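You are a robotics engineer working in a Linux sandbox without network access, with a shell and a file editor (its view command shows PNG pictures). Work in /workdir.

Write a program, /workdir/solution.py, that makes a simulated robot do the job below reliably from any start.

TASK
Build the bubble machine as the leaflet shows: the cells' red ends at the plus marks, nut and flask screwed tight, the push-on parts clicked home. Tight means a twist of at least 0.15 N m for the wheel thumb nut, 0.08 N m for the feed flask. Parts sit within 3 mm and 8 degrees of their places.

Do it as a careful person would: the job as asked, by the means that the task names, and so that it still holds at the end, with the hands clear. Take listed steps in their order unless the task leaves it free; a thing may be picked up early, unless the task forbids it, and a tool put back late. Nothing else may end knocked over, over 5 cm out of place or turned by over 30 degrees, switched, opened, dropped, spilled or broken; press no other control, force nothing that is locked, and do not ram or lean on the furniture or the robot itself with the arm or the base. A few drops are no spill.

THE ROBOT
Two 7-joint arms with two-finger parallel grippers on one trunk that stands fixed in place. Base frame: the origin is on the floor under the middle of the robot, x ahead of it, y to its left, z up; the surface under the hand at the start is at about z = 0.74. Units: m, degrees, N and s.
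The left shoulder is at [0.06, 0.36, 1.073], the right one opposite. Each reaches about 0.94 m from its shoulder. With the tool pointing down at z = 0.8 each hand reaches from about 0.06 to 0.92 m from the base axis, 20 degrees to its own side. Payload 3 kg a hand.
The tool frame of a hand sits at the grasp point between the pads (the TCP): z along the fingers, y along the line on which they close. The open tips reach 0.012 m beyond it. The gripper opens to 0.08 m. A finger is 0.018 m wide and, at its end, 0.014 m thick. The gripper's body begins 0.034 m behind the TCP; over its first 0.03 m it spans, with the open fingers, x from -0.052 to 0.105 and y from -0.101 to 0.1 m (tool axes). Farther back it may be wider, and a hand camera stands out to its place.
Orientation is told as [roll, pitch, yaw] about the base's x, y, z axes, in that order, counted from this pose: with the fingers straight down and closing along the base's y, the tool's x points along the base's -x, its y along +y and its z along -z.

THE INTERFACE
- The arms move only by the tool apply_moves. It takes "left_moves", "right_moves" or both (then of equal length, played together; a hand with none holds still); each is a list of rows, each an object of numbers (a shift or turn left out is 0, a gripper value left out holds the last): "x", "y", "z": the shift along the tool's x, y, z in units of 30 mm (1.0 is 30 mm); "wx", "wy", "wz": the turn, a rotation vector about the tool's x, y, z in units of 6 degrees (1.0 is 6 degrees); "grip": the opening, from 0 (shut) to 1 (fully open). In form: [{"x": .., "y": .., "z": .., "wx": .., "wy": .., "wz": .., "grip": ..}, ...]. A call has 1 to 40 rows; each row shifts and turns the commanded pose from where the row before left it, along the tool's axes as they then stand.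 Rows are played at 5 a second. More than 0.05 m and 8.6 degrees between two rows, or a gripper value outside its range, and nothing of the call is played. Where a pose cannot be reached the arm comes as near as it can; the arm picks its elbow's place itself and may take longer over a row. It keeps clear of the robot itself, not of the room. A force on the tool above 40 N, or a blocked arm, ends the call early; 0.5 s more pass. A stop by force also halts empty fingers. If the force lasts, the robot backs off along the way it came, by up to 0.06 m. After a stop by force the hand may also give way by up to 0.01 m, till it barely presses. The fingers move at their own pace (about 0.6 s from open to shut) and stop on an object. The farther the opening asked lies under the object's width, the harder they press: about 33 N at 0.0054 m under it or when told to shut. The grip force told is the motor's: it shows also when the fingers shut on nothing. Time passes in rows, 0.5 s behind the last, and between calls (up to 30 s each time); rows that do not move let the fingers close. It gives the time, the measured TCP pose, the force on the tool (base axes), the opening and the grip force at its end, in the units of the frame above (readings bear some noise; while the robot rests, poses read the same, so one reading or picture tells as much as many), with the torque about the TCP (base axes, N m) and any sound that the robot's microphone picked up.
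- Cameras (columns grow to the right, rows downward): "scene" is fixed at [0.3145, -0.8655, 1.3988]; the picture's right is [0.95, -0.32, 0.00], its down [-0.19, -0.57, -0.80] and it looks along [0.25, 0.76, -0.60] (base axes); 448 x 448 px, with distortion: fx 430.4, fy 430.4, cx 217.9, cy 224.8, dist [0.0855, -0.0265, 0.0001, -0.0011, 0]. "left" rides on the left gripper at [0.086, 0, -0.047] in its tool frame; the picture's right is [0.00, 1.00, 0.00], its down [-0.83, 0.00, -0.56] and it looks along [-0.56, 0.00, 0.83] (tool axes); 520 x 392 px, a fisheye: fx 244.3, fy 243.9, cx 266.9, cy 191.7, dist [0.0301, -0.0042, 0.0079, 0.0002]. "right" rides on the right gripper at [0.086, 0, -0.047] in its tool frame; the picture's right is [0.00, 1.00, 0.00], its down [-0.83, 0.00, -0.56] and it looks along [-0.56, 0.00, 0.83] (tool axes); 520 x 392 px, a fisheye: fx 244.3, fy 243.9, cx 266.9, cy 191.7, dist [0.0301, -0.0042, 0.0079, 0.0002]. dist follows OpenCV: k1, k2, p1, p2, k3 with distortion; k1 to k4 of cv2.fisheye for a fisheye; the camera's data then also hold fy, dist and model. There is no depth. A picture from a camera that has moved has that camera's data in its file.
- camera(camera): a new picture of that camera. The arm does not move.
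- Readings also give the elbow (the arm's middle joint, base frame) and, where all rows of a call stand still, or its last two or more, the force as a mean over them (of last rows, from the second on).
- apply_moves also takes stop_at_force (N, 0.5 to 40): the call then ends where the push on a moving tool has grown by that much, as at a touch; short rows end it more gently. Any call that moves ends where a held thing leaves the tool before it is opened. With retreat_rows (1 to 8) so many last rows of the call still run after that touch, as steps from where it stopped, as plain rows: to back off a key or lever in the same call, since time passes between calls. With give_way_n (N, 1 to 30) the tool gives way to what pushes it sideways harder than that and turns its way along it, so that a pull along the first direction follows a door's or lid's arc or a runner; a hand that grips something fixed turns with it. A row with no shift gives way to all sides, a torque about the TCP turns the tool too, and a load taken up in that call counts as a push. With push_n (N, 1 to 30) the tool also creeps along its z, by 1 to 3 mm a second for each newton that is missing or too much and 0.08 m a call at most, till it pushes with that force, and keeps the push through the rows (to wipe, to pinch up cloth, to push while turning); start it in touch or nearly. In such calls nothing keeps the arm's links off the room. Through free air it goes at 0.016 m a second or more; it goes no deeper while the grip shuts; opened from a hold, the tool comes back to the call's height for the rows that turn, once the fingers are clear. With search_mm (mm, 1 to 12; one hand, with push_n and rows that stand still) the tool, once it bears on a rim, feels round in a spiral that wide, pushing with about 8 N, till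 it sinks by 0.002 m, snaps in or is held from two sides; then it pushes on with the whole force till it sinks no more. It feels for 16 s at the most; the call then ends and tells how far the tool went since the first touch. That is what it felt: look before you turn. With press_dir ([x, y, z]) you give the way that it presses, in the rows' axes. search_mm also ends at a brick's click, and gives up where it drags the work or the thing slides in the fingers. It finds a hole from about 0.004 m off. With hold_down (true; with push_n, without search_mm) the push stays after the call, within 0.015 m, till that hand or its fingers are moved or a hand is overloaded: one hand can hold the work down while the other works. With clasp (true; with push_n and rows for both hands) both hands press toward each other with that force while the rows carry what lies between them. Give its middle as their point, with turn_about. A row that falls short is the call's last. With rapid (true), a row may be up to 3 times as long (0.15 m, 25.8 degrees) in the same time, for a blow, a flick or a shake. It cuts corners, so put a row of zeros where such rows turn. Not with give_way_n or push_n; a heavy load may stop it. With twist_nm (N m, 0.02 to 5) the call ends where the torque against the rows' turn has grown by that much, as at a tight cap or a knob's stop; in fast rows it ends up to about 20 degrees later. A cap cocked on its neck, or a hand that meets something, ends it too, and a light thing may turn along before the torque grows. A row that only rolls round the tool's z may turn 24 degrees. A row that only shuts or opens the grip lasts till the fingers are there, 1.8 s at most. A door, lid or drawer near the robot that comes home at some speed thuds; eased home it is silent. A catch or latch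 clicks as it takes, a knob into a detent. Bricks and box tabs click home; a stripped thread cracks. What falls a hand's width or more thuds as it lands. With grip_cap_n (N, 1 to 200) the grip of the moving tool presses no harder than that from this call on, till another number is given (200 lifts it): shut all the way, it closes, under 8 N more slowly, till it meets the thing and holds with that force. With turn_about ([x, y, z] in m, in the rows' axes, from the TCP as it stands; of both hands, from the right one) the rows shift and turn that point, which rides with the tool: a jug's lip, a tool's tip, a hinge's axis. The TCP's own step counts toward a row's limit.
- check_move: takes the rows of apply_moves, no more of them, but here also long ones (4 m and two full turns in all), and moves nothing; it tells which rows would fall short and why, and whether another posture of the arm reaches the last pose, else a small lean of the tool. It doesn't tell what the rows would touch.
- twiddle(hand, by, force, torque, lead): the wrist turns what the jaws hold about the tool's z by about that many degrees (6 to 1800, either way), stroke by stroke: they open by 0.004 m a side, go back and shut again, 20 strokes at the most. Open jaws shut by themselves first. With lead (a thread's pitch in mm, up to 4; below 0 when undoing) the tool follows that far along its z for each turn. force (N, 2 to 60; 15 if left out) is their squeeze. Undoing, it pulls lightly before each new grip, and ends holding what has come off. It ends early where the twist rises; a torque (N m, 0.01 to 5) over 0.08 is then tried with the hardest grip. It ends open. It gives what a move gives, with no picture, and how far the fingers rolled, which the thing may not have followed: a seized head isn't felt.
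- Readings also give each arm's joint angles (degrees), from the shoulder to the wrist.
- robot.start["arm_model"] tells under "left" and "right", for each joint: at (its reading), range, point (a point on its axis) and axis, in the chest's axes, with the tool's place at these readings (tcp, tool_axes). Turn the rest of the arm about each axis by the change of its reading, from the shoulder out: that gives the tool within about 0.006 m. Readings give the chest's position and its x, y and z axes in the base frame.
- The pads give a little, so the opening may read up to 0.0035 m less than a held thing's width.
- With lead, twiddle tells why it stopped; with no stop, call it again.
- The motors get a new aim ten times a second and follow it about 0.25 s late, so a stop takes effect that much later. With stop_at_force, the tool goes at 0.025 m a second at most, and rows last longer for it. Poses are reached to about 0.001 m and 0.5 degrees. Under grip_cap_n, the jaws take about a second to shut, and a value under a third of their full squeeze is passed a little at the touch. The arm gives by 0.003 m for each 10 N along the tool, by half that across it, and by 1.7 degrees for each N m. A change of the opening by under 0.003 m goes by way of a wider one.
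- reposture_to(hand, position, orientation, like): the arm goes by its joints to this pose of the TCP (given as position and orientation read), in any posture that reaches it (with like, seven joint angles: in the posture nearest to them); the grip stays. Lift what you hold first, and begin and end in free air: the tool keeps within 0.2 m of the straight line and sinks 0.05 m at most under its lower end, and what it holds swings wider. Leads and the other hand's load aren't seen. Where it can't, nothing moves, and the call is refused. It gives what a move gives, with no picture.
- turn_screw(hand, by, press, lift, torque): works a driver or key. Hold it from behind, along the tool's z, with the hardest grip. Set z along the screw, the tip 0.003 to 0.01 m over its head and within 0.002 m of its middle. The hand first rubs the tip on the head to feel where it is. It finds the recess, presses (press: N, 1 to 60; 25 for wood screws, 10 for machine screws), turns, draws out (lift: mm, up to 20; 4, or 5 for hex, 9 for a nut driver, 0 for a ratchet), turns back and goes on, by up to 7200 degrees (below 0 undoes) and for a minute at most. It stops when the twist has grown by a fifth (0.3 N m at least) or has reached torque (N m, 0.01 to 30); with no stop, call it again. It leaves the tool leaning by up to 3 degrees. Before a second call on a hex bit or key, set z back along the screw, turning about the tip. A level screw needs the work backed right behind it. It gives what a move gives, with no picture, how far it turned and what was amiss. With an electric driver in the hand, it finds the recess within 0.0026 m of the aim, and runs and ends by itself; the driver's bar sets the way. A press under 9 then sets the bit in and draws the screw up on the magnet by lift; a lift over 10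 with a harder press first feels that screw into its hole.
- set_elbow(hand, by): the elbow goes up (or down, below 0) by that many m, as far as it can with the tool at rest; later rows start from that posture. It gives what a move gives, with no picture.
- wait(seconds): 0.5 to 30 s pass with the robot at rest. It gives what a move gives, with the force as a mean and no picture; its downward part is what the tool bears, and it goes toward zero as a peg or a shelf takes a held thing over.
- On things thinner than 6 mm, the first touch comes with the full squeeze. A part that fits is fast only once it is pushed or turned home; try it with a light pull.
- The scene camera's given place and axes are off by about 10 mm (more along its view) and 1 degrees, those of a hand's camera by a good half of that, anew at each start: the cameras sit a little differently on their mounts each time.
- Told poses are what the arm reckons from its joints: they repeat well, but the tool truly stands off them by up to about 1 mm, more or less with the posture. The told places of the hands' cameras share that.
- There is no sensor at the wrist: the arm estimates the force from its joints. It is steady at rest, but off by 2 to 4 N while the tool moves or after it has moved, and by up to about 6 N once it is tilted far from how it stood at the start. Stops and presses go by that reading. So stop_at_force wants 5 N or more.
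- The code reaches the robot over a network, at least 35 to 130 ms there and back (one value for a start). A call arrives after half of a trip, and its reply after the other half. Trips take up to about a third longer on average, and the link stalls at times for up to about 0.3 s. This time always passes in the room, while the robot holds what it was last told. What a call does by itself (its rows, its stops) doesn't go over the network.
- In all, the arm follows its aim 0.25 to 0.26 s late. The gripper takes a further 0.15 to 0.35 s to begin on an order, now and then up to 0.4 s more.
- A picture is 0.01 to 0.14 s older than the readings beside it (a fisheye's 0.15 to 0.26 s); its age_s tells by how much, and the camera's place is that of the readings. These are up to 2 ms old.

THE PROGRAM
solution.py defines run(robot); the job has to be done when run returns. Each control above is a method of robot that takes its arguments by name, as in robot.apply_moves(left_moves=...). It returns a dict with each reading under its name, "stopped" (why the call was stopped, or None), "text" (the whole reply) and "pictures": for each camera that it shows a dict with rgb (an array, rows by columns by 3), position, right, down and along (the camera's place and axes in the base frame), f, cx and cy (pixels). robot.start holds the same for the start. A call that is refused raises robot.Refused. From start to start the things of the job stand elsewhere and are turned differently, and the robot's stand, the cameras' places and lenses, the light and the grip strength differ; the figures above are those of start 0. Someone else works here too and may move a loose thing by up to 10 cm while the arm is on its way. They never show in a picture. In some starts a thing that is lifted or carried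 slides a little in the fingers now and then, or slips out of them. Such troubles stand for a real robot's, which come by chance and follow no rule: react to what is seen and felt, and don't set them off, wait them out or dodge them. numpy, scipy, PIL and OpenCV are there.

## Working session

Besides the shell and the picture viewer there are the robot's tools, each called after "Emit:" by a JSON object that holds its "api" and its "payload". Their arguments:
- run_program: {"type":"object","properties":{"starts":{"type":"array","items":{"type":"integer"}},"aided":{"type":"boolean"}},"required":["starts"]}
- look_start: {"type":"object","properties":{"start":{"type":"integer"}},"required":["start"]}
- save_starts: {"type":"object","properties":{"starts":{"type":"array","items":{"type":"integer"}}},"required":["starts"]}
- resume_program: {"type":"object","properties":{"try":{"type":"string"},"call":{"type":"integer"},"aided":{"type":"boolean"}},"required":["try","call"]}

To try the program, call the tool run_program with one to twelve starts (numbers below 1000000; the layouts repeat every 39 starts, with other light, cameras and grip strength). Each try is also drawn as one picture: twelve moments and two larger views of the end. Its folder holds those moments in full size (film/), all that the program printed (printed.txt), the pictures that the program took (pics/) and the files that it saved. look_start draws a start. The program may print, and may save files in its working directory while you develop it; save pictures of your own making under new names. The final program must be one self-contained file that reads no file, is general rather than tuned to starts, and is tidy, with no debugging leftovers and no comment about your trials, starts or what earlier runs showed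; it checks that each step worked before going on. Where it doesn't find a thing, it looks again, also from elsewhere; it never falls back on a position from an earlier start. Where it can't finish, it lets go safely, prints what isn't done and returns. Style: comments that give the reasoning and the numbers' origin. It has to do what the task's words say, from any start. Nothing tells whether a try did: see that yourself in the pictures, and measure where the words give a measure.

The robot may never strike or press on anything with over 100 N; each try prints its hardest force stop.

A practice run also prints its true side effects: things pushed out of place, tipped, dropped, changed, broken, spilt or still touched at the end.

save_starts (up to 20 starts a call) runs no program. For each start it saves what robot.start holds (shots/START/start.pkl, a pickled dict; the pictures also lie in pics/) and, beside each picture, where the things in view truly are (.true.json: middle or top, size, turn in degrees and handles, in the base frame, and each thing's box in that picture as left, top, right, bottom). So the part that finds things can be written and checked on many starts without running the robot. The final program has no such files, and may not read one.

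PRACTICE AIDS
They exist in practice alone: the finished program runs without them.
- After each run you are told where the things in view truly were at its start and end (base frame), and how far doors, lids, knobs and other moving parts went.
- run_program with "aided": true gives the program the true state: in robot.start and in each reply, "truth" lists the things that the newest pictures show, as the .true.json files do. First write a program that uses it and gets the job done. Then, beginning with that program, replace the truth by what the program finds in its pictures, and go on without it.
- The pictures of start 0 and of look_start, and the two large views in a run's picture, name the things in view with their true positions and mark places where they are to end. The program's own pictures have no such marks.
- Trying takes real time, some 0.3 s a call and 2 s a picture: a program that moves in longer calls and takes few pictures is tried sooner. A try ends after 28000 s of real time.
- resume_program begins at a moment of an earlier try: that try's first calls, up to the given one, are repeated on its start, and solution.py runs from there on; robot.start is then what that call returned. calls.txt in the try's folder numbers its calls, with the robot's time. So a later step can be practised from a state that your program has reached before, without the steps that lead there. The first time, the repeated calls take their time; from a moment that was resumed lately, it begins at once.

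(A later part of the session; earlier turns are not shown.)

```bash
cd /workdir && cat src/40_view* src/45_fit*
```

```text
# ---------------------------------------------------------------- pictures

TABLE_Z = 0.74
CAMERA_MOUNT = frame((0.086, 0, -0.047), turn("z", 90) @ turn("x", -34.24))      # as told, in the tool's frame


class Lens:
    """The fisheye of a hand camera (OpenCV's model) and the way it sits on the tool."""

    def __init__(self, picture):
        self.focal = np.array([picture["f"], picture["fy"]], float)
        self.centre = np.array([picture["cx"], picture["cy"]], float)
        self.angles = np.linspace(0, 1.6, 3201)
        self.radii = self.angles * np.polyval([*np.array(picture["dist"])[3::-1], 1.0], self.angles ** 2)
        self.error = np.eye(4)          # the true camera in the told camera's frame

    def project(self, local):
        off_axis = np.hypot(local[..., 0], local[..., 1]) + 1e-12
        radius = np.interp(np.arctan2(off_axis, local[..., 2]), self.angles, self.radii)
        return self.centre + self.focal * local[..., :2] * (radius / off_axis)[..., None]

    def rays(self, pixels):
        flat = (pixels - self.centre) / self.focal
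        radius = np.linalg.norm(flat, axis=-1, keepdims=True) + 1e-12
        angle = np.interp(radius, self.radii, self.angles)
        return np.concatenate([flat / radius * np.sin(angle), np.cos(angle)], axis=-1)


class View:
    """One picture of a hand camera, with the tool's pose and the gripper's opening at that time."""

    def __init__(self, picture, lens, tool, opening):
        self.lens, self.tool, self.opening = lens, tool, opening
        self.rgb = np.asarray(picture["rgb"], np.float32)
        self.told = tool @ CAMERA_MOUNT
        self.gripper = (gripper_shape(round(opening / MM)), tool)

    @property
    def pose(self):
        return self.told @ self.lens.error

    @property
    def eye(self):
        return self.pose[:3, 3]

    def project(self, points):
        return self.lens.project(carry(inverse(self.pose), points))

    def rays(self, pixels):
        return self.lens.rays(pixels) @ self.pose[:3, :3].T

    def shows(self, pixels, margin=4):
        """Whether pixels lie in the picture and inside the lens's circle (1.12 rad off the axis)."""
        size = np.array(self.rgb.shape[1::-1])
        return (((pixels > margin) & (pixels < size - 1 - margin)).all(axis=-1)
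                & (np.linalg.norm((pixels - self.lens.centre) / self.lens.focal, axis=-1) < 1.12))

    def sample(self, pixels, image=None):
        grid = np.asarray(pixels, np.float32).reshape(len(pixels), -1, 2)
        values = cv2.remap(self.rgb if image is None else image, grid, None, cv2.INTER_CUBIC,
                           borderMode=cv2.BORDER_REPLICATE)
        return values.reshape(np.shape(pixels)[:-1] + (-1,))

    def tones(self):
        """Log colours over those of the table top nearby, which takes out exposure, colour cast and uneven light."""
        logs = np.log(cv2.GaussianBlur(self.rgb, (0, 0), 0.7) + 6)
        red, blue = logs[..., 0] - logs[..., 1], logs[..., 2] - logs[..., 1]
        # The table is the commonest pale green.
        counts, *bounds = np.histogram2d(red.ravel(), blue.ravel(), 35, [[-0.35, 0], [-0.42, -0.07]])
        peak = np.unravel_index(cv2.GaussianBlur(counts, (0, 0), 1.5).argmax(), counts.shape)
        weight = np.exp(-((red - bounds[0][peak[0]]) ** 2 + (blue - bounds[1][peak[1]]) ** 2) / (2 * 0.04 ** 2))
        sums = np.dstack([logs * weight[..., None], weight]).astype(np.float32)
        small = cv2.GaussianBlur(cv2.resize(sums, None, fx=0.25, fy=0.25, interpolation=cv2.INTER_AREA), (0, 0), 5)
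        sums = cv2.resize(small, sums.shape[1::-1]) + 0.05 * sums.mean(axis=(0, 1))
        return logs - sums[..., :3] / sums[..., 3:]


def likeness(tones, paint):
    """How much tones look like a paint, from 0 to 1.

    Blur mixes a paint with the table and gloss whitens it, so its hue may be paler than the given one. Its
    brightness has wide limits, since it changes with the way a face is turned.
    """
    *colour, darker, lighter = PAINTS[paint]
    hue, level = np.array(colour, np.float32) - np.float32(np.mean(colour)), np.mean(colour)
    brightness = tones.mean(axis=-1)
    hues, strength = tones - brightness[..., None], float(np.linalg.norm(hue))
    share = np.clip(hues @ hue / max(strength ** 2, 1e-9), 0.7, 1.3)
    slack = 0.07 if paint == "steel" else 0.035 + 0.11 * strength           # steel takes on the hue of the room
    miss = ((hues - share[..., None] * hue) ** 2).sum(axis=-1) / slack ** 2
    miss += ((brightness - np.clip(brightness, level - darker, level + lighter)) / 0.15) ** 2
    return (1 - likeness(tones, "table") if paint == "steel" else 1) / (1 + miss ** 2)


def cast_scene(bodies, eye, rays):
    """What rays meet among (shape, pose) bodies on the table: distance, body, colour and the face's normal."""
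    with np.errstate(divide="ignore"):
        depth = np.where(rays[:, 2] < 0, (TABLE_Z - 3 * MM - eye[2]) / rays[:, 2], np.inf)
    owner, colour, normal = np.full(len(rays), -1), np.zeros((len(rays), 3)), np.tile(UP, (len(rays), 1))
    for index, (shape, pose) in enumerate(bodies):
        to = carry(pose, shape.middle) - eye
        reach = to @ to - shape.radius ** 2
        which = np.flatnonzero(rays @ to >= math.sqrt(reach)) if reach > 0 else np.arange(len(rays))
        if len(which):
            t, piece, n = shape.cast(carry(inverse(pose), eye), rays[which] @ pose[:3, :3])
            nearer = t < depth[which]
            which = which[nearer]
            depth[which], owner[which], normal[which] = t[nearer], index, n[nearer] @ pose[:3, :3].T
            colour[which] = np.array([PAINTS[p][:3] for p in shape.paints])[piece[nearer]]
    return depth, owner, colour, normal


def hue_first(log_colour):
    """Log colours with the brightness cut to a quarter, since shade changes it far more than the hue."""
    return log_colour - 0.75 * log_colour.mean(axis=-1, keepdims=True)


class Edges:
    """The visible edges of one body in one view, and where the picture shows them."""

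    def __init__(self, view, shape, pose, others=(), only=None):
        """With only, a test of points in the shape's frame, the shape is a piece of the gripper itself."""
        eye = view.eye
        points, ways = shape.edges(carry(inverse(pose), eye))
        if only:
            points, ways = points[only(points)], ways[only(points)]
        world = carry(pose, points)
        pixels = view.project(world)
        along = view.project(world + MM * ways @ pose[:3, :3].T) - pixels
        bodies = [(shape, pose), *([] if only else [view.gripper]), *others]
        distance = np.linalg.norm(world - eye, axis=1)
        seen = np.flatnonzero(view.shows(pixels) & (np.linalg.norm(along, axis=1) > 0.15))
        seen = seen[cast_scene(bodies, eye, unit(world[seen] - eye))[0] > distance[seen] - 0.3 * MM]
        across = unit(along[seen]) @ np.array([[0.0, 1.0], [-1.0, 0.0]])
        sides = [cast_scene(bodies, eye, view.rays(pixels[seen] + s * across)) for s in (-0.8, 0.8)]
        (depth_a, owner_a, colour_a, normal_a), (depth_b, owner_b, colour_b, normal_b) = sides
        # Light comes mostly from above: upright faces are darker, and so is what lies deeper behind an edge.
        shade = 0.45 * (abs(normal_b[:, 2]) - abs(normal_a[:, 2]))
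        self.plain = (colour_a == colour_b).all(axis=1)
        behind = np.clip((np.minimum(depth_a, 9) - np.minimum(depth_b, 9)) / (3 * MM), -1, 1)
        shade += np.where(self.plain & (abs(behind) == 1), 0.25 * behind, 0)
        expected = hue_first(colour_b - colour_a + shade[:, None])
        keep = (np.linalg.norm(expected, axis=1) > 0.06) & (owner_a != 1) & (owner_b != 1)
        self.view, self.points, self.pixels = view, points[seen][keep], pixels[seen][keep]
        self.index = seen[keep]
        self.across, self.expected, self.plain = across[keep], expected[keep], self.plain[keep]
        self.found, self.trust = self.pixels, np.zeros(len(self.pixels))

    def search(self, pose, reach):
        """Looks across each edge, up to reach pixels from where the pose puts it, for the expected step."""
        if not len(self.points):
            return
        pixels = self.view.project(carry(pose, self.points))
        steps = np.arange(-reach - 2, reach + 2.01, 0.5)
        line = pixels[:, None] + steps[:, None] * self.across[:, None]
        along = self.across[:, None, ::-1] * (0.8, -0.8)
        profile = np.maximum(self.view.sample(np.stack([line - along, line, line + along], axis=2)).mean(axis=2), 0)
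        slope = np.linalg.norm(profile[:, 2:] - profile[:, :-2], axis=2)[:, 2:-2]
        logs = hue_first(np.log(profile + 10))
        agree = np.einsum("nsc,nc->ns", logs[:, 6:] - logs[:, :-6], self.expected)
        agree = np.where(self.plain[:, None], abs(agree), agree)       # which face is the lighter depends on the lamps
        agree = np.clip(1.6 * agree / (self.expected ** 2).sum(axis=1, keepdims=True), 0, 1)[:, 1:-1]
        left, middle, right = slope[:, :-2], slope[:, 1:-1], slope[:, 2:]
        steps = steps[4:-4]
        merit = (agree ** 2 * np.sqrt(middle) * ((middle >= left) & (middle > right))
                 * np.exp(-0.5 * (steps / reach) ** 2))
        best = np.arange(len(merit)), merit.argmax(axis=1)
        bend = np.minimum(left[best] - 2 * middle[best] + right[best], -1e-6)
        offset = steps[best[1]] + np.clip(0.25 * (left[best] - right[best]) / bend, -0.25, 0.25)
        self.found = pixels + offset[:, None] * self.across
        self.trust = (agree[best] * np.clip(middle[best] / 12, 0, 1) * (merit[best] > 0)
                      * np.where(self.plain, 0.3 * (reach < 3), 1.0))

    def misses(self, pose, camera=None):
        """How many pixels each edge lies from the step found for it."""
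        to_camera = inverse(self.view.pose if camera is None else camera) @ pose
        return ((self.view.lens.project(carry(to_camera, self.points)) - self.found) * self.across).sum(axis=1)
# ---------------------------------------------------------------- finding and measuring

FLAT = (0, 1, 5)            # the freedoms of a thing that lies on the table: x, y and yaw
ALL_SIX = (0, 1, 2, 3, 4, 5)


class Patch:
    """A level square of the scene as one view shows it, on a grid that all views share."""

    def __init__(self, view, middle, cells, step, hiding=()):
        line = np.arange(-cells, cells + 1) * step
        self.points = middle + np.stack([*np.meshgrid(line, line, indexing="ij"), np.zeros((len(line),) * 2)], axis=-1)
        self.eye, self.rays = view.eye, unit(self.points - view.eye)
        pixels = view.project(self.points)
        self.tones = view.sample(pixels, view.tones)
        self.depth, owner, *_ = (values.reshape(pixels.shape[:2] + values.shape[1:]) for values in
                                 cast_scene([view.gripper, *hiding], self.eye, self.rays.reshape(-1, 3)))
        self.depth[owner < 0] = np.inf
        self.seen = view.shows(pixels) & (owner != 0)
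        self.table = likeness(self.tones, "table")


def match(views, shape, poses, span, hiding=()):
    """Slides each of some poses over the table by up to span and returns the best (score, pose).

    The score is the share of the outline's inside that has the shape's paints, less what shows bare table there and
    what spills over into a rim around it: near 1 for a true find, under a half for a false one.
    """
    step = max(1.2 * MM, shape.radius / 28)
    middle = np.mean([carry(pose, shape.middle) for pose in poses], axis=0)
    height = max(np.ptp(carry(pose, shape.crease_points)[:, 2]) for pose in poses)
    slide, paints = math.ceil(span / step), sorted(set(shape.paints) - {"mirror"})
    codes = np.array([paints.index(paint) if paint in paints else -1 for paint in shape.paints] + [-1])
    gains = np.zeros((len(poses), 2 * slide + 1, 2 * slide + 1))
    areas, whole = np.zeros_like(gains), np.zeros(len(poses))
    for view in views:
        slant = min(2.0, np.linalg.norm((middle - view.eye)[:2]) / abs(view.eye[2] - middle[2]))
        patch = Patch(view, middle, math.ceil((shape.radius + 0.6 * height * slant) / step) + 4 + slide, step, hiding)
        inner = (slice(slide, -slide or None),) * 2
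        likes = [likeness(patch.tones, paint) for paint in paints]
        own = np.max(likes, axis=0)
        layers = np.dstack([*(0.7 * like + 0.3 * own - patch.table for like in likes), -own, np.ones_like(own)])
        layers = (layers * patch.seen[..., None]).astype(np.float32)
        rays = patch.rays[inner]
        for i, pose in enumerate(poses):
            depth, piece, _ = shape.cast(carry(inverse(pose), patch.eye), rays.reshape(-1, 3) @ pose[:3, :3])
            code = codes[piece].reshape(rays.shape[:2])
            away = cv2.distanceTransform((piece < 0).reshape(code.shape).astype(np.uint8), cv2.DIST_L2, 3)
            whole[i] = max(whole[i], (code >= 0).sum())
            code[depth.reshape(code.shape) > patch.depth[inner] + MM] = -1
            masks = [*(code == k for k in range(len(paints))), (away > 1.5) & (away < 4), code >= 0]
            sums = [cv2.matchTemplate(layers[..., k], mask.astype(np.float32), cv2.TM_CCORR)
                    for k, mask in enumerate(masks)]
            gains[i] += sum(sums[:-1])
            areas[i] += sums[-1]
    # Less than half an outline seen, in all the views together, is too little to go by.
    scores = gains / np.maximum(areas, 0.5 * whole[:, None, None] + 1)
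    i, x, y = np.unravel_index(scores.argmax(), scores.shape)
    return float(scores[i, x, y]), shifted(poses[i], np.array([x - slide, y - slide, 0]) * step)


def slopes(function, count, step=1e-6):
    """The derivatives of a function of so many numbers at zero, as columns, and its value there."""
    value = function(np.zeros(count))
    return np.column_stack([(function(step * way) - value) / step for way in np.eye(count)]), value


def robust_step(jacobian, misses, trust, reach, stiffness, offset):
    """The least-squares step that ignores stray edges; stiffness and offset describe what was known before."""
    step = np.zeros(jacobian.shape[1])
    for scale in (1, 1, 0.7, 0.7, 0.5, 0.5):
        weight = trust / (1 + ((misses + jacobian @ step) / max(0.6, scale * reach / 2)) ** 2) ** 2
        normal = jacobian.T @ (jacobian * weight[:, None]) + np.diag(stiffness ** 2)
        step = -np.linalg.solve(normal, jacobian.T @ (weight * misses) + stiffness ** 2 * offset)
    return step


def fit(views, shape, pose, free=FLAT, others=(), reaches=(5, 3, 2, 2), axes=None, doubt=(0.02, 0.3)):
    """Moves a pose till the shape's edges lie on those in the views. Returns it and the share of edges that agree.

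    It shifts along and turns about the chosen ones of the given axes (else the room's), through the shape's middle.
    doubt is how far the first pose may be off, in m and rad.
    """
    pivot = frame(carry(pose, shape.middle), axes)
    local, free, total = inverse(pivot) @ pose, list(free), np.zeros(len(free))
    stiffness = np.broadcast_to(1 / np.array(doubt, float).reshape(2, -1), (2, 3)).ravel()[free]

    def moved(step):
        six = np.zeros(6)
        six[free] = total + step
        return pivot @ nudge(six) @ local

    for turn_number, reach in enumerate(reaches):
        pose = moved(0)
        if turn_number % 2 == 0:
            edges = [Edges(view, shape, pose, others) for view in views]
        for edge in edges:
            edge.search(pose, reach)
        # The errors of neighbouring edges go together: at best they count as ten readings of half a pixel.
        trust = np.concatenate([edge.trust for edge in edges])
        trust *= 40 / max(40, trust.sum())
        jacobian, misses = slopes(lambda step: np.concatenate([edge.misses(moved(step)) for edge in edges]), len(free))
        total += robust_step(jacobian, misses, trust, reach, stiffness, total)
    pose = moved(0)
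    return pose, agreement(edges, pose)


def agreement(edges, pose, plain=False):
    """The share of the edges between two colours, or of all, that were found within a pixel of where they belong."""
    hits = np.concatenate([((abs(e.misses(pose)) < 1) & (e.trust > 0.15))[~e.plain | plain] for e in edges])
    return float(hits.sum() / max(len(hits), 20))


def agreement_at(views, shape, pose, others=()):
    """The share of all the edges that the views show where a pose puts them."""
    edges = [Edges(view, shape, pose, others) for view in views]
    for edge in edges:
        edge.search(pose, 2)
    return agreement(edges, pose, plain=True)
```

```bash
cd /workdir && cat src/47_find* src/50_bench*
```

```text
class Chart:
    """The table from above at some height over it, as several views show it together."""

    STEP = 5 * MM

    def __init__(self, views, height, hiding=(), middle=(0.6, 0.0), reach=0.75):
        self.patches = [Patch(view, np.array([*middle, TABLE_Z + height]), int(reach / self.STEP), self.STEP, hiding)
                        for view in views]
        self.points = self.patches[0].points
        # A view counts by the number of its pixels that fall on a cell.
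        self.weights = [(patch.seen & np.isinf(patch.depth)) / np.linalg.norm(self.points - patch.eye, axis=-1) ** 3
                        for patch in self.patches]
        self.layers = {}

    def layer(self, paint):
        if paint not in self.layers:
            total = sum(weight * likeness(patch.tones, paint) for patch, weight in zip(self.patches, self.weights))
            self.layers[paint] = (total / (sum(self.weights) + 1e-3)).astype(np.float32)
        return self.layers[paint]

    def spots(self, paint, radius, taken=()):
        """The places where a patch of paint of about that radius stands out from the table top, clearest first."""
        own, cells = self.layer(paint).copy(), radius / self.STEP
        for i, j in np.round((np.reshape(taken, (-1, 3)) - self.points[0, 0])[:, :2] / self.STEP).astype(int):
            own[max(i - 1, 0):max(i + 2, 0), max(j - 1, 0):max(j + 2, 0)] = 0
        merit = cv2.GaussianBlur(own, (0, 0), 0.4 * cells) - cv2.GaussianBlur(own, (0, 0), 1.2 * cells)
        merit *= cv2.GaussianBlur(self.layer("table"), (0, 0), 2 * cells) > 0.15
        while merit.max() > 0.02:
            i, j = np.unravel_index(merit.argmax(), merit.shape)
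            yield self.points[i, j]
            cv2.circle(merit, (int(j), int(i)), int(cells + 1), 0, -1)


def best_views(views, point, count, hiding=()):
    """The nearest views that show a point unhidden."""
    def shows(view):
        depth = cast_scene([view.gripper, *hiding], view.eye, unit(point - view.eye)[None])[0][0]
        return view.shows(view.project(point), 12) and depth > np.linalg.norm(point - view.eye) - 15 * MM

    return [view for view in sorted(views, key=lambda v: np.linalg.norm(v.eye - point)) if shows(view)][:count]


def find_leaflet(views, base):
    """The leaflet's pose, from its foot: a line as long as the sheet, with table before it and paper behind it.

    Only a line up to 0.42 m behind the base counts: farther off the sheet is in nobody's way, and the table ends there.
    """
    chart = Chart(views, 0, middle=base[:2, 3], reach=0.55)
    size, length = len(chart.points), int(0.435 / chart.STEP)
    out = chart.points[..., :2] - base[:2, 3]
    near = (out[..., 0] > 0.08) & (np.linalg.norm(out, axis=-1) < 0.42)
    found = []
    for yaw in range(-40, 41, 2):
        warp = cv2.getRotationMatrix2D((size // 2, size // 2), -yaw, 1)
        paper, table = (cv2.warpAffine(chart.layer(paint), warp, (size, size)) for paint in ("white", "table"))
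        foot = np.roll(paper, -1, axis=0) * np.roll(table, 1, axis=0)
        merit = near * (2 * cv2.blur(foot, (length, 1)) - 1.5 * cv2.blur(foot, (length * 3 // 2, 1)))
        cell = np.unravel_index(merit.argmax(), merit.shape)
        at = chart.points[size // 2, size // 2] + turn("z", yaw) @ [*(np.array(cell) - size // 2), 0] * chart.STEP
        found.append((merit[cell], upright(*at, yaw - 90)))
    merit, pose = max(found, key=lambda entry: entry[0])
    return pose if merit > 0.2 else None


def find_plate(views):
    """The rough pose of the base's plate, which leaves open which end is which."""
    shape, found = SHAPES["plate"], []
    for spot in itertools.islice(Chart(views, DECK * MM).spots("purple", 0.11), 2):
        near = best_views(views, spot, 2)
        if near:
            pose = match(near, shape, [upright(*spot[:2], TABLE_Z, yaw) for yaw in range(0, 180, 6)], 0.05)[1]
            found.append(match(near, shape, [pose @ upright(0, 0, 0, yaw) for yaw in range(-4, 5)], 0.015))
    score, pose = max(found, key=lambda entry: entry[0], default=(0, None))
    return pose if score > 0.5 else None


def right_way_round(views, pose):
    """Of the two ways that the base may stand on its plate's outline, the one whose post and sockets are seen."""
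    return max((pose, pose @ upright(0, 0, 0, 180)), key=lambda way: agreement_at(views, SHAPES["base"], way))


def fingertip_edges(view):
    """The two sharp edges of each finger's pad: its tip, and the line along its white backing."""
    def sharp(points):
        outward = (abs(points[:, 1]) - view.opening / 2) / MM
        return (points[:, 0] > 8.9 * MM) & (points[:, 2] > -4 * MM) & (outward > 1.3) & (outward < 10)

    return Edges(view, fingertip_shape(view.opening / MM), view.tool, only=sharp)


def calibrate(views, shape, pose, reaches):
    """Finds how a camera truly sits on its hand from views of the base. Returns the base's pose and the agreement.

    The told mount may be off by 15 mm and a degree, which makes views from several sides disagree about the base.
    Once it is within a few pixels, the fingertips pin it down where it matters most: at the TCP.
    """
    lens = views[0].lens
    stiffness = 1 / np.array([0.02, 0.02, 0.001, 0.2, 0.01, 0.01, 0.01, 0.015, 0.015, 0.015])

    def moved(step):
        return pose @ nudge(np.r_[step[:3], 0, 0, step[3]])

    def misses(step):
        return np.concatenate([edge.misses(moved(step) if edge in edges else edge.view.tool,
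                                           edge.view.pose @ nudge(step[4:])) for edge in edges + tips])

    for turn_number, reach in enumerate(reaches):
        if turn_number % 3 == 0:
            edges = [Edges(view, shape, pose) for view in views]
            tips = [fingertip_edges(view) for view in views if reach <= 4]
        for edge in edges + tips:
            edge.search(pose if edge in edges else edge.view.tool, reach)
        offset = np.r_[0, 0, pose[2, 3] - TABLE_Z, 0, twist_of(lens.error)]
        # The views' own places are off by a quarter of a mm, so their many edges count as a tenth as many.
        trust = np.concatenate([edge.trust * (0.1 if edge in edges else 0.5) for edge in edges + tips])
        step = robust_step(*slopes(misses, 10), trust, reach, stiffness, offset)
        pose, lens.error = moved(step), lens.error @ nudge(step[4:])
    return pose, agreement(edges, pose)
# ---------------------------------------------------------------- what lies on the table

# In the order in which they are looked for: plain white, grey and black things are told apart by what is left over.
KIT = ["hub", "cover", "rack", "stand", "duct", "dish", "nut", "gearbox", "wick", "flask", "fan", *["wand"] * 6,
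       "cell", "cell", "arm", "knob", "motor"]
FIXTURES = ("rack", "stand")        # parts may lie on them; they stay where they are
# The merits of finds: true ones reach 0.7 to 0.9 and look-alikes about 0.4. A doubtful one gets a closer look.
SURE, DOUBTFUL = 0.55, 0.4


class Thing:
    """One thing on the bench."""

    def __init__(self, kind):
        self.kind, self.shape = kind, SHAPES[kind]
        self.pose = None            # in the room; None while it is held or not found
        self.last_seen = None       # the point to look at when it has gone missing
        self.parent = None          # once it is mounted: what it sits on,
        self.seat = None            # and its pose on that

    def __str__(self):
        return f"the {KINDS[self.kind].name if self.kind in KINDS else self.kind}"

    @property
    def middle(self):
        return carry(self.pose, self.shape.middle)

    @property
    def loose(self):
        """Whether it is a part of the kit that isn't mounted yet."""
        return self.kind in KINDS and self.kind not in FIXTURES and self.parent is None

    def lose(self, near=None):
        self.last_seen = self.middle if near is None else near
        self.pose = self.parent = None


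class Bench:
    """The things on the table and where they were last seen."""

    def __init__(self):
        self.base, self.leaflet = Thing("base"), Thing("leaflet")
        self.parts = [Thing(kind) for kind in KIT]
        self.top = np.zeros((0, 3))         # points of the table top, well inside its edges

    def things(self, without=()):
        return [t for t in (self.base, self.leaflet, *self.parts) if t.pose is not None and t not in without]

    def bodies(self, without=()):
        return [(thing.shape, thing.pose) for thing in self.things(without)]

    def cloud(self, without=()):
        return np.concatenate([np.zeros((0, 3)), *(carry(pose, shape.skin) for shape, pose in self.bodies(without))])

    def machine(self, upto):
        """Stand-ins for the parts of all steps up to that of one kind, as they are to sit on the base."""
        ghosts, poses = [], {"base": self.base.pose}
        for kind, on, seats in mounting_plan():
            for seat in seats:
                ghost = Thing(kind)
                ghost.parent, ghost.pose = self.base, poses[on] @ seat
                poses[kind] = ghost.pose
                ghosts.append(ghost)
            if kind == upto:
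                return ghosts

    def place(self, thing, pose):
        """Notes a new pose for a thing and all that is mounted on it."""
        thing.pose = pose
        if thing.parent:
            thing.seat = inverse(thing.parent.pose) @ pose
        for part in self.parts:
            if part.parent is thing:
                self.place(part, pose @ part.seat)

    def chart_top(self, views):
        """Notes where there is table to set things on: all that looks like it, with the things on it filled in."""
        chart = Chart(views, 0)
        top = cv2.morphologyEx((chart.layer("table") > 0.5).astype(np.uint8), cv2.MORPH_CLOSE, np.ones((21, 21)))
        inside = cv2.distanceTransform(top, cv2.DIST_L2, 3) * chart.STEP > 0.05
        self.top = chart.points[::3, ::3][inside[::3, ::3]]

    def measure(self, thing, views, poses, span):
        """The best (merit, pose) for a loose thing near some poses; the merit joins its outline and its edges."""
        others = self.bodies([thing])
        score, pose = match(views, thing.shape, poses, span, others)
        if score < 0.25:
            return 0.0, pose
        pose, agreed = fit(views, thing.shape, pose, FLAT, others)
        if len(views) > 1 and (lean_of(pose) > 1 or thing.kind == "flask"):
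            # It may lie on the rack, lean on its edge or stand in the stand, which takes two views to tell.
            pose, agreed = fit(views, thing.shape, pose, ALL_SIX, others, (5, 3, 2, 2, 2), doubt=(0.01, 0.2))
        return math.sqrt(score * agreed), settled(thing.kind, pose)

    def search(self, things, views, any_way=False):
        """Looks all over the views for things whose place isn't known, one after the other."""
        charts = {}
        for thing in things:
            kind = KINDS[thing.kind]
            height = 20 * MM if thing.shape.high[2] > 24.5 * MM and thing.kind != "cell" else 5 * MM
            if height not in charts:
                charts[height] = Chart(views, height, [(t.shape, t.pose) for t in (self.base, self.leaflet)
                                                       if t.pose is not None])
            # Parts may lie on fixtures, but no two parts share their room, nor two fixtures.
            taken = self.cloud([t for t in self.things()
                                if t not in self.parts or (t.kind in FIXTURES) != (thing.kind in FIXTURES)])
            best, radius = (DOUBTFUL, None), thing.shape.radius
            spots = charts[height].spots(kind.paint, min(radius, 0.06 if height < 10 * MM else 0.02), taken)
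            for spot, ways in itertools.product(itertools.islice(spots, 4), (kind.rests[:1], kind.rests[1:])):
                near = best_views(views, spot, 3, self.bodies())
                if near and ways and (any_way or ways[0] == kind.rests[0]):
                    merit, pose = self.measure(thing, near, resting_poses(thing.kind, ways, *spot[:2]),
                                               0.012 + 0.3 * radius)
                    away = KDTree(np.vstack([taken, [9, 9, 9]])).query(carry(pose, thing.shape.skin))[0]
                    if merit > best[0] and np.mean(away < 4 * MM) < 0.3:
                        best = merit, pose
                if best[0] > 0.75:
                    break
            thing.pose = best[1]
            note("  search", thing.kind, best[0], *(() if best[1] is None else (thing.middle / MM, lean_of(thing.pose))))  # dev
            if DOUBTFUL < best[0] < SURE:
                thing.lose()

    def notice(self, view, load=()):
        """Gives up the places of loose things where a view shows bare table, and returns those things."""
        gone = []
        for thing in self.things():
            if thing in self.parts and thing.parent is None and np.linalg.norm(thing.middle - view.eye) < 0.35:
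                score = match([view], thing.shape, [thing.pose], 3 * MM, [*self.bodies([thing]), *load])[0]
                if score < -0.25:
                    note("  gone", thing.kind, score)  # dev
                    thing.lose()
                    gone.append(thing)
        return gone

    def measure_base(self, view, load=()):
        """Measures the base anew and returns whether it is still about there.

        The arm's own error of up to a mm changes with its posture, so the base is let rise and lean a little: that
        puts its sockets where this posture will find them.
        """
        flat = upright(*self.base.pose[:2, 3], TABLE_Z, yaw_of(self.base.pose))
        pose, agreed = fit([view], self.base.shape, flat, ALL_SIX, [*self.bodies([self.base]), *load], (8, 5, 3, 2, 2),
                           doubt=((5 * MM, 5 * MM, MM), (0.002, 0.002, 0.05)))
        note("  base", agreed, twist_of(inverse(self.base.pose) @ pose) / MM)  # dev
        if agreed > 0.45:
            self.place(self.base, pose)
        return agreed > 0.45

    def measure_mounted(self, part, view, load=()):
        """Measures where a part that others go on sits within the play of its seat; the hub turns freely."""
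        others, found = [*self.bodies([part]), *load], []
        for yaw in (0, -7, 7, -14, 14) if part.kind == "hub" else (0,):
            pose, agreed = fit([view], part.shape, part.pose @ upright(0, 0, 0, yaw), FLAT, others, (4, 2, 2, 2, 2),
                               doubt=(MM, 0.1))
            found.append((agreement_at([view], part.shape, pose, others), agreed, pose))
        merit, agreed, pose = max(found, key=lambda entry: entry[0])
        note("  parent", part.kind, merit, agreed, twist_of(inverse(part.pose) @ pose) / MM, yaw_of(inverse(self.base.pose) @ pose))  # dev
        if agreed > 0.4:
            self.place(part, pose)
```

```bash
cd /workdir && cat src/60_hand* src/65_plan*
```

```text
# ---------------------------------------------------------------- hands

SHOULDERS = {"left": np.array([0.06, 0.36, 1.073]), "right": np.array([0.06, -0.36, 1.073])}
SIDES = {"left": 1.0, "right": -1.0}
FULL_OPENING = 80.0                     # mm
ROW_SHIFT, ROW_TURN = 0.03, 6.0         # the units of a row
BRISK, STEADY, GENTLE = 0.045, 0.02, 0.005      # metres a row; the limit is 0.05
TOUCH = 7.0                             # N: safely over the 4 N by which the force reading wanders in motion
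WRIST = (0, 0, -0.21)                   # where the last joint lies in the tool's frame, by the arm's model


def tool_pose(at, yaw, pitch=0.0):
    """The tool at a point, turned by yaw; a pitch above 0 raises the camera's side."""
    return frame(at, turn("z", yaw) @ turn("y", pitch) @ HAND_DOWN)


def backed(tool, distance):
    """A tool's pose drawn back along its fingers."""
    return tool @ frame((0, 0, -distance))


def split_turn(axes):
    """A tool's axes as a yaw and the rotation vector of the tilt that follows it."""
    _, _, z, w = Rotation.from_matrix(axes @ HAND_DOWN).as_quat()
    yaw = math.degrees(2 * math.atan2(z, w))
    return yaw, Rotation.from_matrix(turn("z", -yaw) @ axes @ HAND_DOWN).as_rotvec()


class Hand:
    """One arm with its gripper and camera. Openings are in mm."""

    def __init__(self, robot, side, readings):
        self.robot, self.side, self.readings = robot, side, readings
        self.lens = Lens(robot.start["pictures"][side])
        self.aim = self.pose            # rows count from the pose last commanded, not from the one reached
        self.part = None                # what it holds,
        self.hold = None                # and that part's pose in the tool's frame

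    def read(self, name):
        return np.array(self.readings[f"{self.side}_{name}"], float)

    @property
    def pose(self):
        axes = Rotation.from_euler("xyz", self.read("orientation"), degrees=True).as_matrix()
        return frame(self.read("position"), axes @ HAND_DOWN)

    @property
    def opening(self):
        return float(self.read("gripper_width")) / MM

    @property
    def load(self):
        """What it holds, as a list of bodies."""
        return [(self.part.shape, self.pose @ self.hold)] if self.part else []

    def easy_yaw(self, point):
        """The tool's yaw at a point with the last joint in the middle of its range of -209 to 119 degrees."""
        out = point[:2] - SHOULDERS[self.side][:2]
        return math.degrees(math.atan2(out[1], out[0])) - 45 * SIDES[self.side]

    def wrist_turn(self, pose):
        """How far the last joint is from the middle of its range at a pose, with the elbow up."""
        return wrap(split_turn(pose[:3, :3])[0] - self.easy_yaw(pose[:3, 3]))

    def stretch(self, pose):
        """How far the arm is from its full length at a pose, in m.

        By the arm's model the last joint lies 0.088 m beside the wrist, which is at most 0.719 m from the shoulder.
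        """
        out = carry(pose, WRIST) - SHOULDERS[self.side]
        along = out @ pose[:3, 2]
        return 0.719 - math.hypot(along, np.linalg.norm(out - along * pose[:3, 2]) - 0.088)

    def strain(self, pose):
        """A cost that grows toward the limits of arm and wrist at a pose and on the way in, and is endless beyond."""
        stretch, wrist = min(self.stretch(pose), self.stretch(backed(pose, 0.05))), abs(self.wrist_turn(pose))
        if stretch < 8 * MM or wrist > 152:
            return math.inf
        return (0.02 / stretch) ** 2 + (wrist / 110) ** 4 + 2 * max(0, -SIDES[self.side] * pose[1, 3]) ** 2

    def within_reach(self, pose, spare=0.03):
        """The pose, drawn level toward the shoulder as far as need be."""
        inward = unit((SHOULDERS[self.side] - pose[:3, 3]) * (1, 1, 0))
        for _ in range(60):
            if self.stretch(pose) < spare:
                pose = shifted(pose, 0.005 * inward)
        return pose

    def path(self, start, goal, pace, spin=8.0, ease=True):
        """Poses from start to goal, a row apart; the yaw goes the way round that the wrist allows."""
        ends = np.array([[*pose[:3, 3], self.easy_yaw(pose[:3, 3]) + self.wrist_turn(pose), *split_turn(pose[:3, :3])[1]]
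                         for pose in (start, goal)])
        change = ends[1] - ends[0]
        if gap(start, goal)[1] < 12:
            change[3] = wrap(change[3])
        angle = abs(change[3]) + math.degrees(np.linalg.norm(change[4:]))
        count = max(1, math.ceil(max(np.linalg.norm(change[:3]) / pace, angle / spin)))
        steps = np.ones(count) if count < 3 or not ease else np.r_[0.5, np.ones(count - 1), 0.6, 0.25]
        values = ends[0] + np.cumsum(steps / steps.sum())[:, None] * change
        return [frame(v[:3], turn("z", v[3]) @ Rotation.from_rotvec(v[4:]).as_matrix() @ HAND_DOWN) for v in values]

    def call(self, name, **arguments):
        reply = getattr(self.robot, name)(**arguments)
        self.readings.update(reply)
        return reply

    def play(self, poses, opening=None, **options):
        """Plays poses as rows, 40 to a call, and returns the last reply."""
        scale = np.repeat([ROW_SHIFT, math.radians(ROW_TURN)], 3)
        for first in range(0, len(poses), 40):
            batch = poses[first:first + 40]
            rows = [dict(zip(("x", "y", "z", "wx", "wy", "wz"), map(float, twist_of(inverse(a) @ b) / scale)))
                    for a, b in zip([self.aim, *batch], batch)]
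            if opening is not None:
                rows[0]["grip"] = float(np.clip(opening / FULL_OPENING, 0, 1))
            reply = self.call("apply_moves", **{self.side + "_moves": rows}, **options)
            off, turned = gap(batch[-1], self.pose)
            # The arm lands within 0.3 mm of its aim, so half of a small miss is taken for an error in the aim.
            share = 1.0 if reply["stopped"] or "push_n" in options or off > MM or turned > 1 else 0.5
            self.aim = batch[-1] @ nudge(share * twist_of(inverse(batch[-1]) @ self.pose))
            if reply["stopped"] or off > 0.01:
                break
        return reply

    def move(self, *goals, pace=BRISK, opening=None, **options):
        poses = []
        for start, goal in zip([self.aim, *goals], goals):
            poses += self.path(start, goal, pace)
        return self.play(poses, opening, **options)

    def feel(self, goal):
        """Moves slowly toward a pose till it touches something."""
        return self.move(goal, pace=GENTLE, stop_at_force=TOUCH)

    def press(self, force, **options):
        """Pushes straight down with a force for a second, or as long as a search takes."""
        way = [float(value) for value in -self.aim[2, :3]]
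        return self.play([self.aim] * 5, push_n=force, press_dir=way, **options)

    def raise_elbow(self):
        """The elbow sags sideways over many moves, which uses up the last joint's range; this puts it back on top."""
        shoulder = SHOULDERS[self.side]
        aside = np.cross(unit((carry(self.pose, WRIST) - shoulder) * (1, 1, 0)), self.read("elbow") - shoulder)[2]
        if abs(aside) > 0.09:
            before = self.pose  # dev
            self.call("set_elbow", hand=self.side, by=0.3)
            self.aim = self.pose
            note("  elbow", self.side, aside, np.cross(unit((carry(self.pose, WRIST) - shoulder) * (1, 1, 0)), self.read("elbow") - shoulder)[2], gap(before, self.pose)[0] / MM)  # dev

    def unwind(self):
        """Rolls the tool back from the end of the last joint's range, where screwing leaves it."""
        wound = SIDES[self.side] * (self.read("joint angles")[6] + 45)
        rolls = np.arange(8, abs(wound) - 70, 8)
        if len(rolls):
            self.play([self.aim @ upright(0, 0, 0, math.copysign(roll, wound)) for roll in rolls])

    def look(self):
        """A picture from where the hand stands. It may be 0.26 s old, so the hand first rests."""
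        self.call("wait", seconds=0.5)
        picture = self.robot.camera(camera=self.side)["pictures"][self.side]
        return View(picture, self.lens, self.pose, self.opening * MM)
# ---------------------------------------------------------------- planning

FINGERTIPS = 12.0           # mm beyond the TCP
# The plays, in mm, by which the fingers open wider than a part, best first: to take a part its place is known to a mm
# or two, to leave it exactly.
TAKING, LEAVING = (22, 14, 8), (14, 9, 5)
DETOUR = 10.0               # the cost of setting a part down on the way; the same as that of only 1.2 mm of room


def hand_boxes(width, opening):
    """The hand in mm as boxes that run back without end: x from and to, |y| from and to, and the foremost z.

    The fingers' boxes cover their way from the opening to the width of what they close on.
    """
    return np.array([(-9, 9, width / 2, opening / 2 + 14.5, FINGERTIPS), (-10, 10, width / 2, opening / 2 + 19, -7),
                     (-11, 11, width / 2, opening / 2 + 27, -13), (-23, 23, 0, 104, -34), (-32, 32, 0, 104, -66),
                     (-53, -23, 0, 17, -44), (23, 70, 0, 8, -62), (68, 105, 0, 17, -47), (-90, 90, 0, 90, -105)], float)


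def room(tool, points, width=0.0, opening=FULL_OPENING):
    """How many mm the hand keeps from the points as it comes in along its own z; below 0 it would hit them."""
    local = carry(inverse(tool), points) / MM
    local = local[(local[:, 2] < FINGERTIPS + 0.5) & (abs(local[:, :2]) < 150).all(axis=1)]
    x, y, z = local[:, :1], abs(local[:, 1:2]), local[:, 2:]
    x0, x1, y0, y1, z1 = hand_boxes(width, opening).T
    out = np.stack([np.maximum(x0 - x, x - x1), np.maximum(np.where(y0 > 0, y0, -99) - y, y - y1), z - z1])
    return float((np.linalg.norm(np.maximum(out, 0), axis=0) + np.minimum(out.max(axis=0), 0)).min(initial=45))


def over_table(tool, opening):
    """How many mm the hand's lowest corner is over the table."""
    corners = [(x, s * y, z) for x0, x1, _, y, z in hand_boxes(0, opening) for x in (x0, x1) for s in (-1, 1)]
    return (carry(tool, np.array(corners) * MM)[:, 2].min() - TABLE_Z) / MM


@dataclasses.dataclass
class Stop:
    """A pose of the tool where it takes or leaves a part, with the opening there and the loose parts in the way."""

    cost: float
    tool: np.ndarray
    opening: float = 0.0
    blockers: tuple = ()


@dataclasses.dataclass
class Errand:
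    """A way to carry a part: by which hand, how it is held, from where, and to which seat or place on the table."""

    hand: Hand
    part: Thing
    hold: np.ndarray            # the part's pose in the tool's frame
    width: float
    take: Stop
    leave: Stop
    seat: int = None            # the seat's number in its step,
    rest: np.ndarray = None     # or else the pose in which the part comes to rest on the table

    @property
    def cost(self):
        return self.take.cost + self.leave.cost + DETOUR * (self.seat is None)

    @property
    def blockers(self):
        return self.take.blockers + self.leave.blockers


def by_cost(options):
    """The options that will do, cheapest first."""
    return sorted((option for option in options if option.cost < math.inf), key=lambda option: option.cost)


def repeats(kind):
    """The turns about its own z that leave a part as it was. A cell's would roll the hand over, so it has none."""
    return [upright(0, 0, 0, yaw) for yaw in range(0, 360, 360 if kind == "cell" else KINDS[kind].repeat or 15)]


def usable(tool):
    """Whether the fingers close nearly level, and the pitch is under the 55 degrees where the hand meets the table."""
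    return abs(tool[2, 1]) < 0.2 and tool[2, 2] < -0.6


def grips_on(name):
    """The ways to take hold of a part from any side: (frame whose z points back along the hand, width, cost)."""
    kind, pitches = KINDS[name], range(-135, 136, 15)
    if name == "cell":          # anywhere along it, or between its ends
        return ([(frame((0, 0, z * MM), turn("z", yaw) @ turn("y", pitch)), kind.width, abs(z - 25) / 10)
                 for z in (25, 12, 38) for yaw in kind.across for pitch in pitches]
                + [(frame((0, 0, 25 * MM), turn("y", -90) @ turn("z", yaw) @ turn("y", pitch)), 50, 1)
                   for yaw in (90, -90) for pitch in range(-30, 31, 15)])
    # Square sockets can be taken lengthwise too. On a part that lies on its side the pads go 8 mm farther in.
    return [(frame((0, 0, (kind.grip[2] - 8 * (abs(pitch) > 50)) * MM), turn("z", yaw) @ turn("y", pitch)), kind.width, 0)
            for yaw in ((0, 90, 180, 270) if kind.repeat == 360 else kind.across) for pitch in pitches]


@functools.cache
def relay_holds(name):
    """The holds with which a part can be set on the table: (hold, width, cost, way it then rests, pose as let go)."""
    kind, shape, holds = KINDS[name], SHAPES[name], []
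    foot = np.linalg.norm(shape.skin[shape.skin[:, 2] < 2 * MM, :2], axis=1).max()
    # A squat round part rights itself from 15 degrees, half the lean at which it would topple.
    leans = (-15, 15) if not kind.repeat and foot > 0.6 * shape.middle[2] else ()
    endings = [(kind.rests[0], kind.rests[0]), *((UPRIGHT, ("y", lean)) for lean in leans),
               *((way, way) for way in kind.rests[1:])]
    for (grip, width, cost), back in itertools.product(grips_on(name), (0, 2, 4, 6.5, 8.5)):
        tool = backed(grip @ frame(axes=HAND_DOWN), back * MM)
        if room(tool, shape.skin, width + 4, width + TAKING[0]) > 0.5:
            for way, as_let_go in endings:
                released = resting(name, as_let_go, 0, 0, 0)
                if usable(released @ tool) and over_table(released @ tool, width) > 1:
                    holds.append((inverse(tool), width, cost + 0.3 * back + (way != as_let_go), way, released))
                    break
    return holds


class Planner:
    """Finds the ways to carry one part among the other things, in the end to one of its numbered seats."""

    def __init__(self, hands, bench, part, seats=None, foresee=False):
        """With foresee, the machine is taken to be built as far as it will be at the part's turn."""
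        self.hands, self.bench, self.part, self.kind = hands, bench, part, KINDS[part.kind]
        self.machine = bench.machine(part.kind)
        self.others = self.survey(bench.things([part]))
        seats = seats or dict(enumerate(ghost.pose for ghost in self.machine if ghost.kind == part.kind))
        # The ways to finish: by which hand, with which hold, at which Stop and seat. The hand is upright then.
        self.endings, lying = [], turn(*self.kind.rests[0])
        for hand, yaw, number in itertools.product(hands, self.kind.across, seats):
            hold = inverse(frame(np.array(self.kind.grip) * MM, lying.T @ turn("z", yaw) @ HAND_DOWN))
            leave = self.best_stop(hand, seats[number], hold, self.kind.width, LEAVING)
            if leave.cost < math.inf:
                self.endings.append((hand, hold, leave, number))
        if foresee:
            self.others += self.survey(self.machine)

    @staticmethod
    def survey(things):
        return [(thing, thing.middle, carry(thing.pose, thing.shape.skin)) for thing in things]

    def rate(self, hand, tool, width, plays):
        """A pose as a Stop with the best of the plays. Its cost grows as the room shrinks to what things are known to."""
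        strain, best = hand.strain(tool), Stop(math.inf, tool)
        near = [(thing, points) for thing, middle, points in self.others
                if np.linalg.norm(middle - tool[:3, 3]) < 0.2 + thing.shape.radius]
        for rank, play in enumerate(plays):
            opening = min(width + play, FULL_OPENING)
            if strain + rank < best.cost and over_table(tool, opening) > 1:
                rooms = {thing: room(tool, points, width, opening) for thing, points in near}
                blockers = tuple(thing for thing in rooms if thing.loose and rooms[thing] < 2)
                free = min((rooms[thing] for thing in rooms if thing not in blockers), default=45)
                cost = strain + rank + 12 / free + DETOUR * len(blockers) if free > 0.8 else math.inf
                if cost < best.cost:
                    best = Stop(cost, tool, opening, blockers)
        return best

    def tools(self, pose, hold):
        """The tool's poses for a hold on the part, with that turned in any way that leaves it the same."""
        return [tool for tool in (pose @ again @ inverse(hold) for again in repeats(self.part.kind)) if usable(tool)]

    def best_stop(self, hand, pose, hold, width, plays):
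        stops = by_cost(self.rate(hand, tool, width, plays) for tool in self.tools(pose, hold))
        return stops[0] if stops else Stop(math.inf, pose @ inverse(hold))

    def mountings(self):
        """The errands that take the part straight to a seat."""
        for hand, hold, leave, number in self.endings:
            take = self.best_stop(hand, self.part.pose, hold, self.kind.width, TAKING)
            if take.tool[2, 2] < -0.95:
                yield Errand(hand, self.part, hold, self.kind.width, take, leave, number)

    def spots(self, hand, count=8):
        """The best (cost, point) to set the part down: with room round it, and in reach for this and the next errand.

        The hand's body passes over what is lower than 44 mm, and needs 115 mm beside what is taller.
        """
        top, radius = self.bench.top, self.part.shape.radius
        cloud = np.concatenate([points for _, _, points in self.others + self.survey(self.machine)])
        tall = cloud[(cloud[:, 2] > TABLE_Z + 0.044) | (self.part.shape.high[2] > 0.051)]
        near, near_tall = (KDTree(points[:, :2]).query(top[:, :2])[0] for points in (cloud, tall))
        out = {one: np.linalg.norm((top - SHOULDERS[one.side])[:, :2], axis=1) for one in self.hands}
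        far = np.maximum(out[hand], np.min([out[one] for one, *_ in self.endings or [(hand,)]], axis=0))
        way = np.linalg.norm(top - self.part.middle, axis=1)
        costs = (100 * np.maximum(0, radius + 0.04 - near) + 60 * np.maximum(0, 0.115 - near_tall)
                 + 100 * np.maximum(0, far - 0.75) + 2 * way)
        costs[(near < radius + 0.012) | (way < 0.05)] = math.inf
        while count and costs.min() < math.inf:
            point, count = top[costs.argmin()], count - 1
            yield costs.min(), point
            costs[np.linalg.norm(top - point, axis=1) < 0.05] = math.inf

    def relays(self):
        """The errands that set the part down at a free spot: the way up that it is mounted, if they can."""
        name, rests = self.part.kind, self.kind.rests

        @functools.cache
        def onward(x, y, yaw, way):
            """The cost of what would be left to do with the part set down so."""
            return min((hand.strain(tool) + leave.cost for hand, hold, leave, _ in self.endings
                        for tool in self.tools(resting(name, way, x, y, yaw), hold)), default=2 * DETOUR)

        for hand in self.hands:
            takes = []
            for hold, width, cost, way, released in relay_holds(name):
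                take = self.best_stop(hand, self.part.pose, hold, width, TAKING)
                take.cost += cost + (180 - lean_of(take.tool)) / 25
                if take.cost < math.inf:
                    takes.append((take.cost + 2 * DETOUR * (way != rests[0]), take, hold, width, way, released))
            takes.sort(key=lambda entry: entry[0])
            for (cost, (x, y, _)), (_, take, hold, width, way, released) in itertools.product(self.spots(hand), takes[:4]):
                for yaw in range(0, 360, 30):
                    leave = self.rate(hand, upright(x, y, 0, yaw) @ released @ inverse(hold), width, LEAVING)
                    leave.cost += cost + onward(x, y, yaw % (360 if name == "cell" else self.kind.repeat or 30), way)
                    yield Errand(hand, self.part, hold, width, take, leave, rest=resting(name, way, x, y, yaw))


def first_free(errands, hands, bench):
    """The cheapest errand with nothing in its way, or one that clears the way for it; None if there is neither."""
    clearings = {}
    for errand in by_cost(errands):
        if not errand.blockers:
            return errand
        for blocker in errand.blockers:
            if blocker not in clearings:
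                clearings[blocker] = by_cost(e for e in Planner(hands, bench, blocker).relays() if not e.blockers)
            if clearings[blocker]:
                return clearings[blocker][0]
    return None


def next_errand(hands, bench, parts, seats):
    """What to do next to get one of some like parts onto one of some seats, or None.

    A part that lies too far out or on its side is first set down elsewhere, and so is one that stands in the way.
    """
    planners = [Planner(hands, bench, part, seats) for part in parts]
    errands = by_cost(errand for planner in planners for errand in planner.mountings())
    if not errands or errands[0].cost > DETOUR:
        errands += [errand for planner in planners for errand in planner.relays()]
    return first_free(errands, hands, bench)


def early_errand(hands, bench):
    """An errand that fetches a part out from beside the machine before that grows over it, or None."""
    wheel_row = carry(bench.base.pose, np.array([(x, WHEEL_ROW, 0) for x in (MOTOR_AT, 0, POST_AT)]) * MM)
    for part in bench.things():
        if part.loose and np.linalg.norm(wheel_row - part.middle, axis=1).min() < 0.22:
            if not by_cost(Planner(hands, bench, part, foresee=True).mountings()):
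                errand = first_free(Planner(hands, bench, part).relays(), hands, bench)
                if errand:
                    return errand
    return None
```

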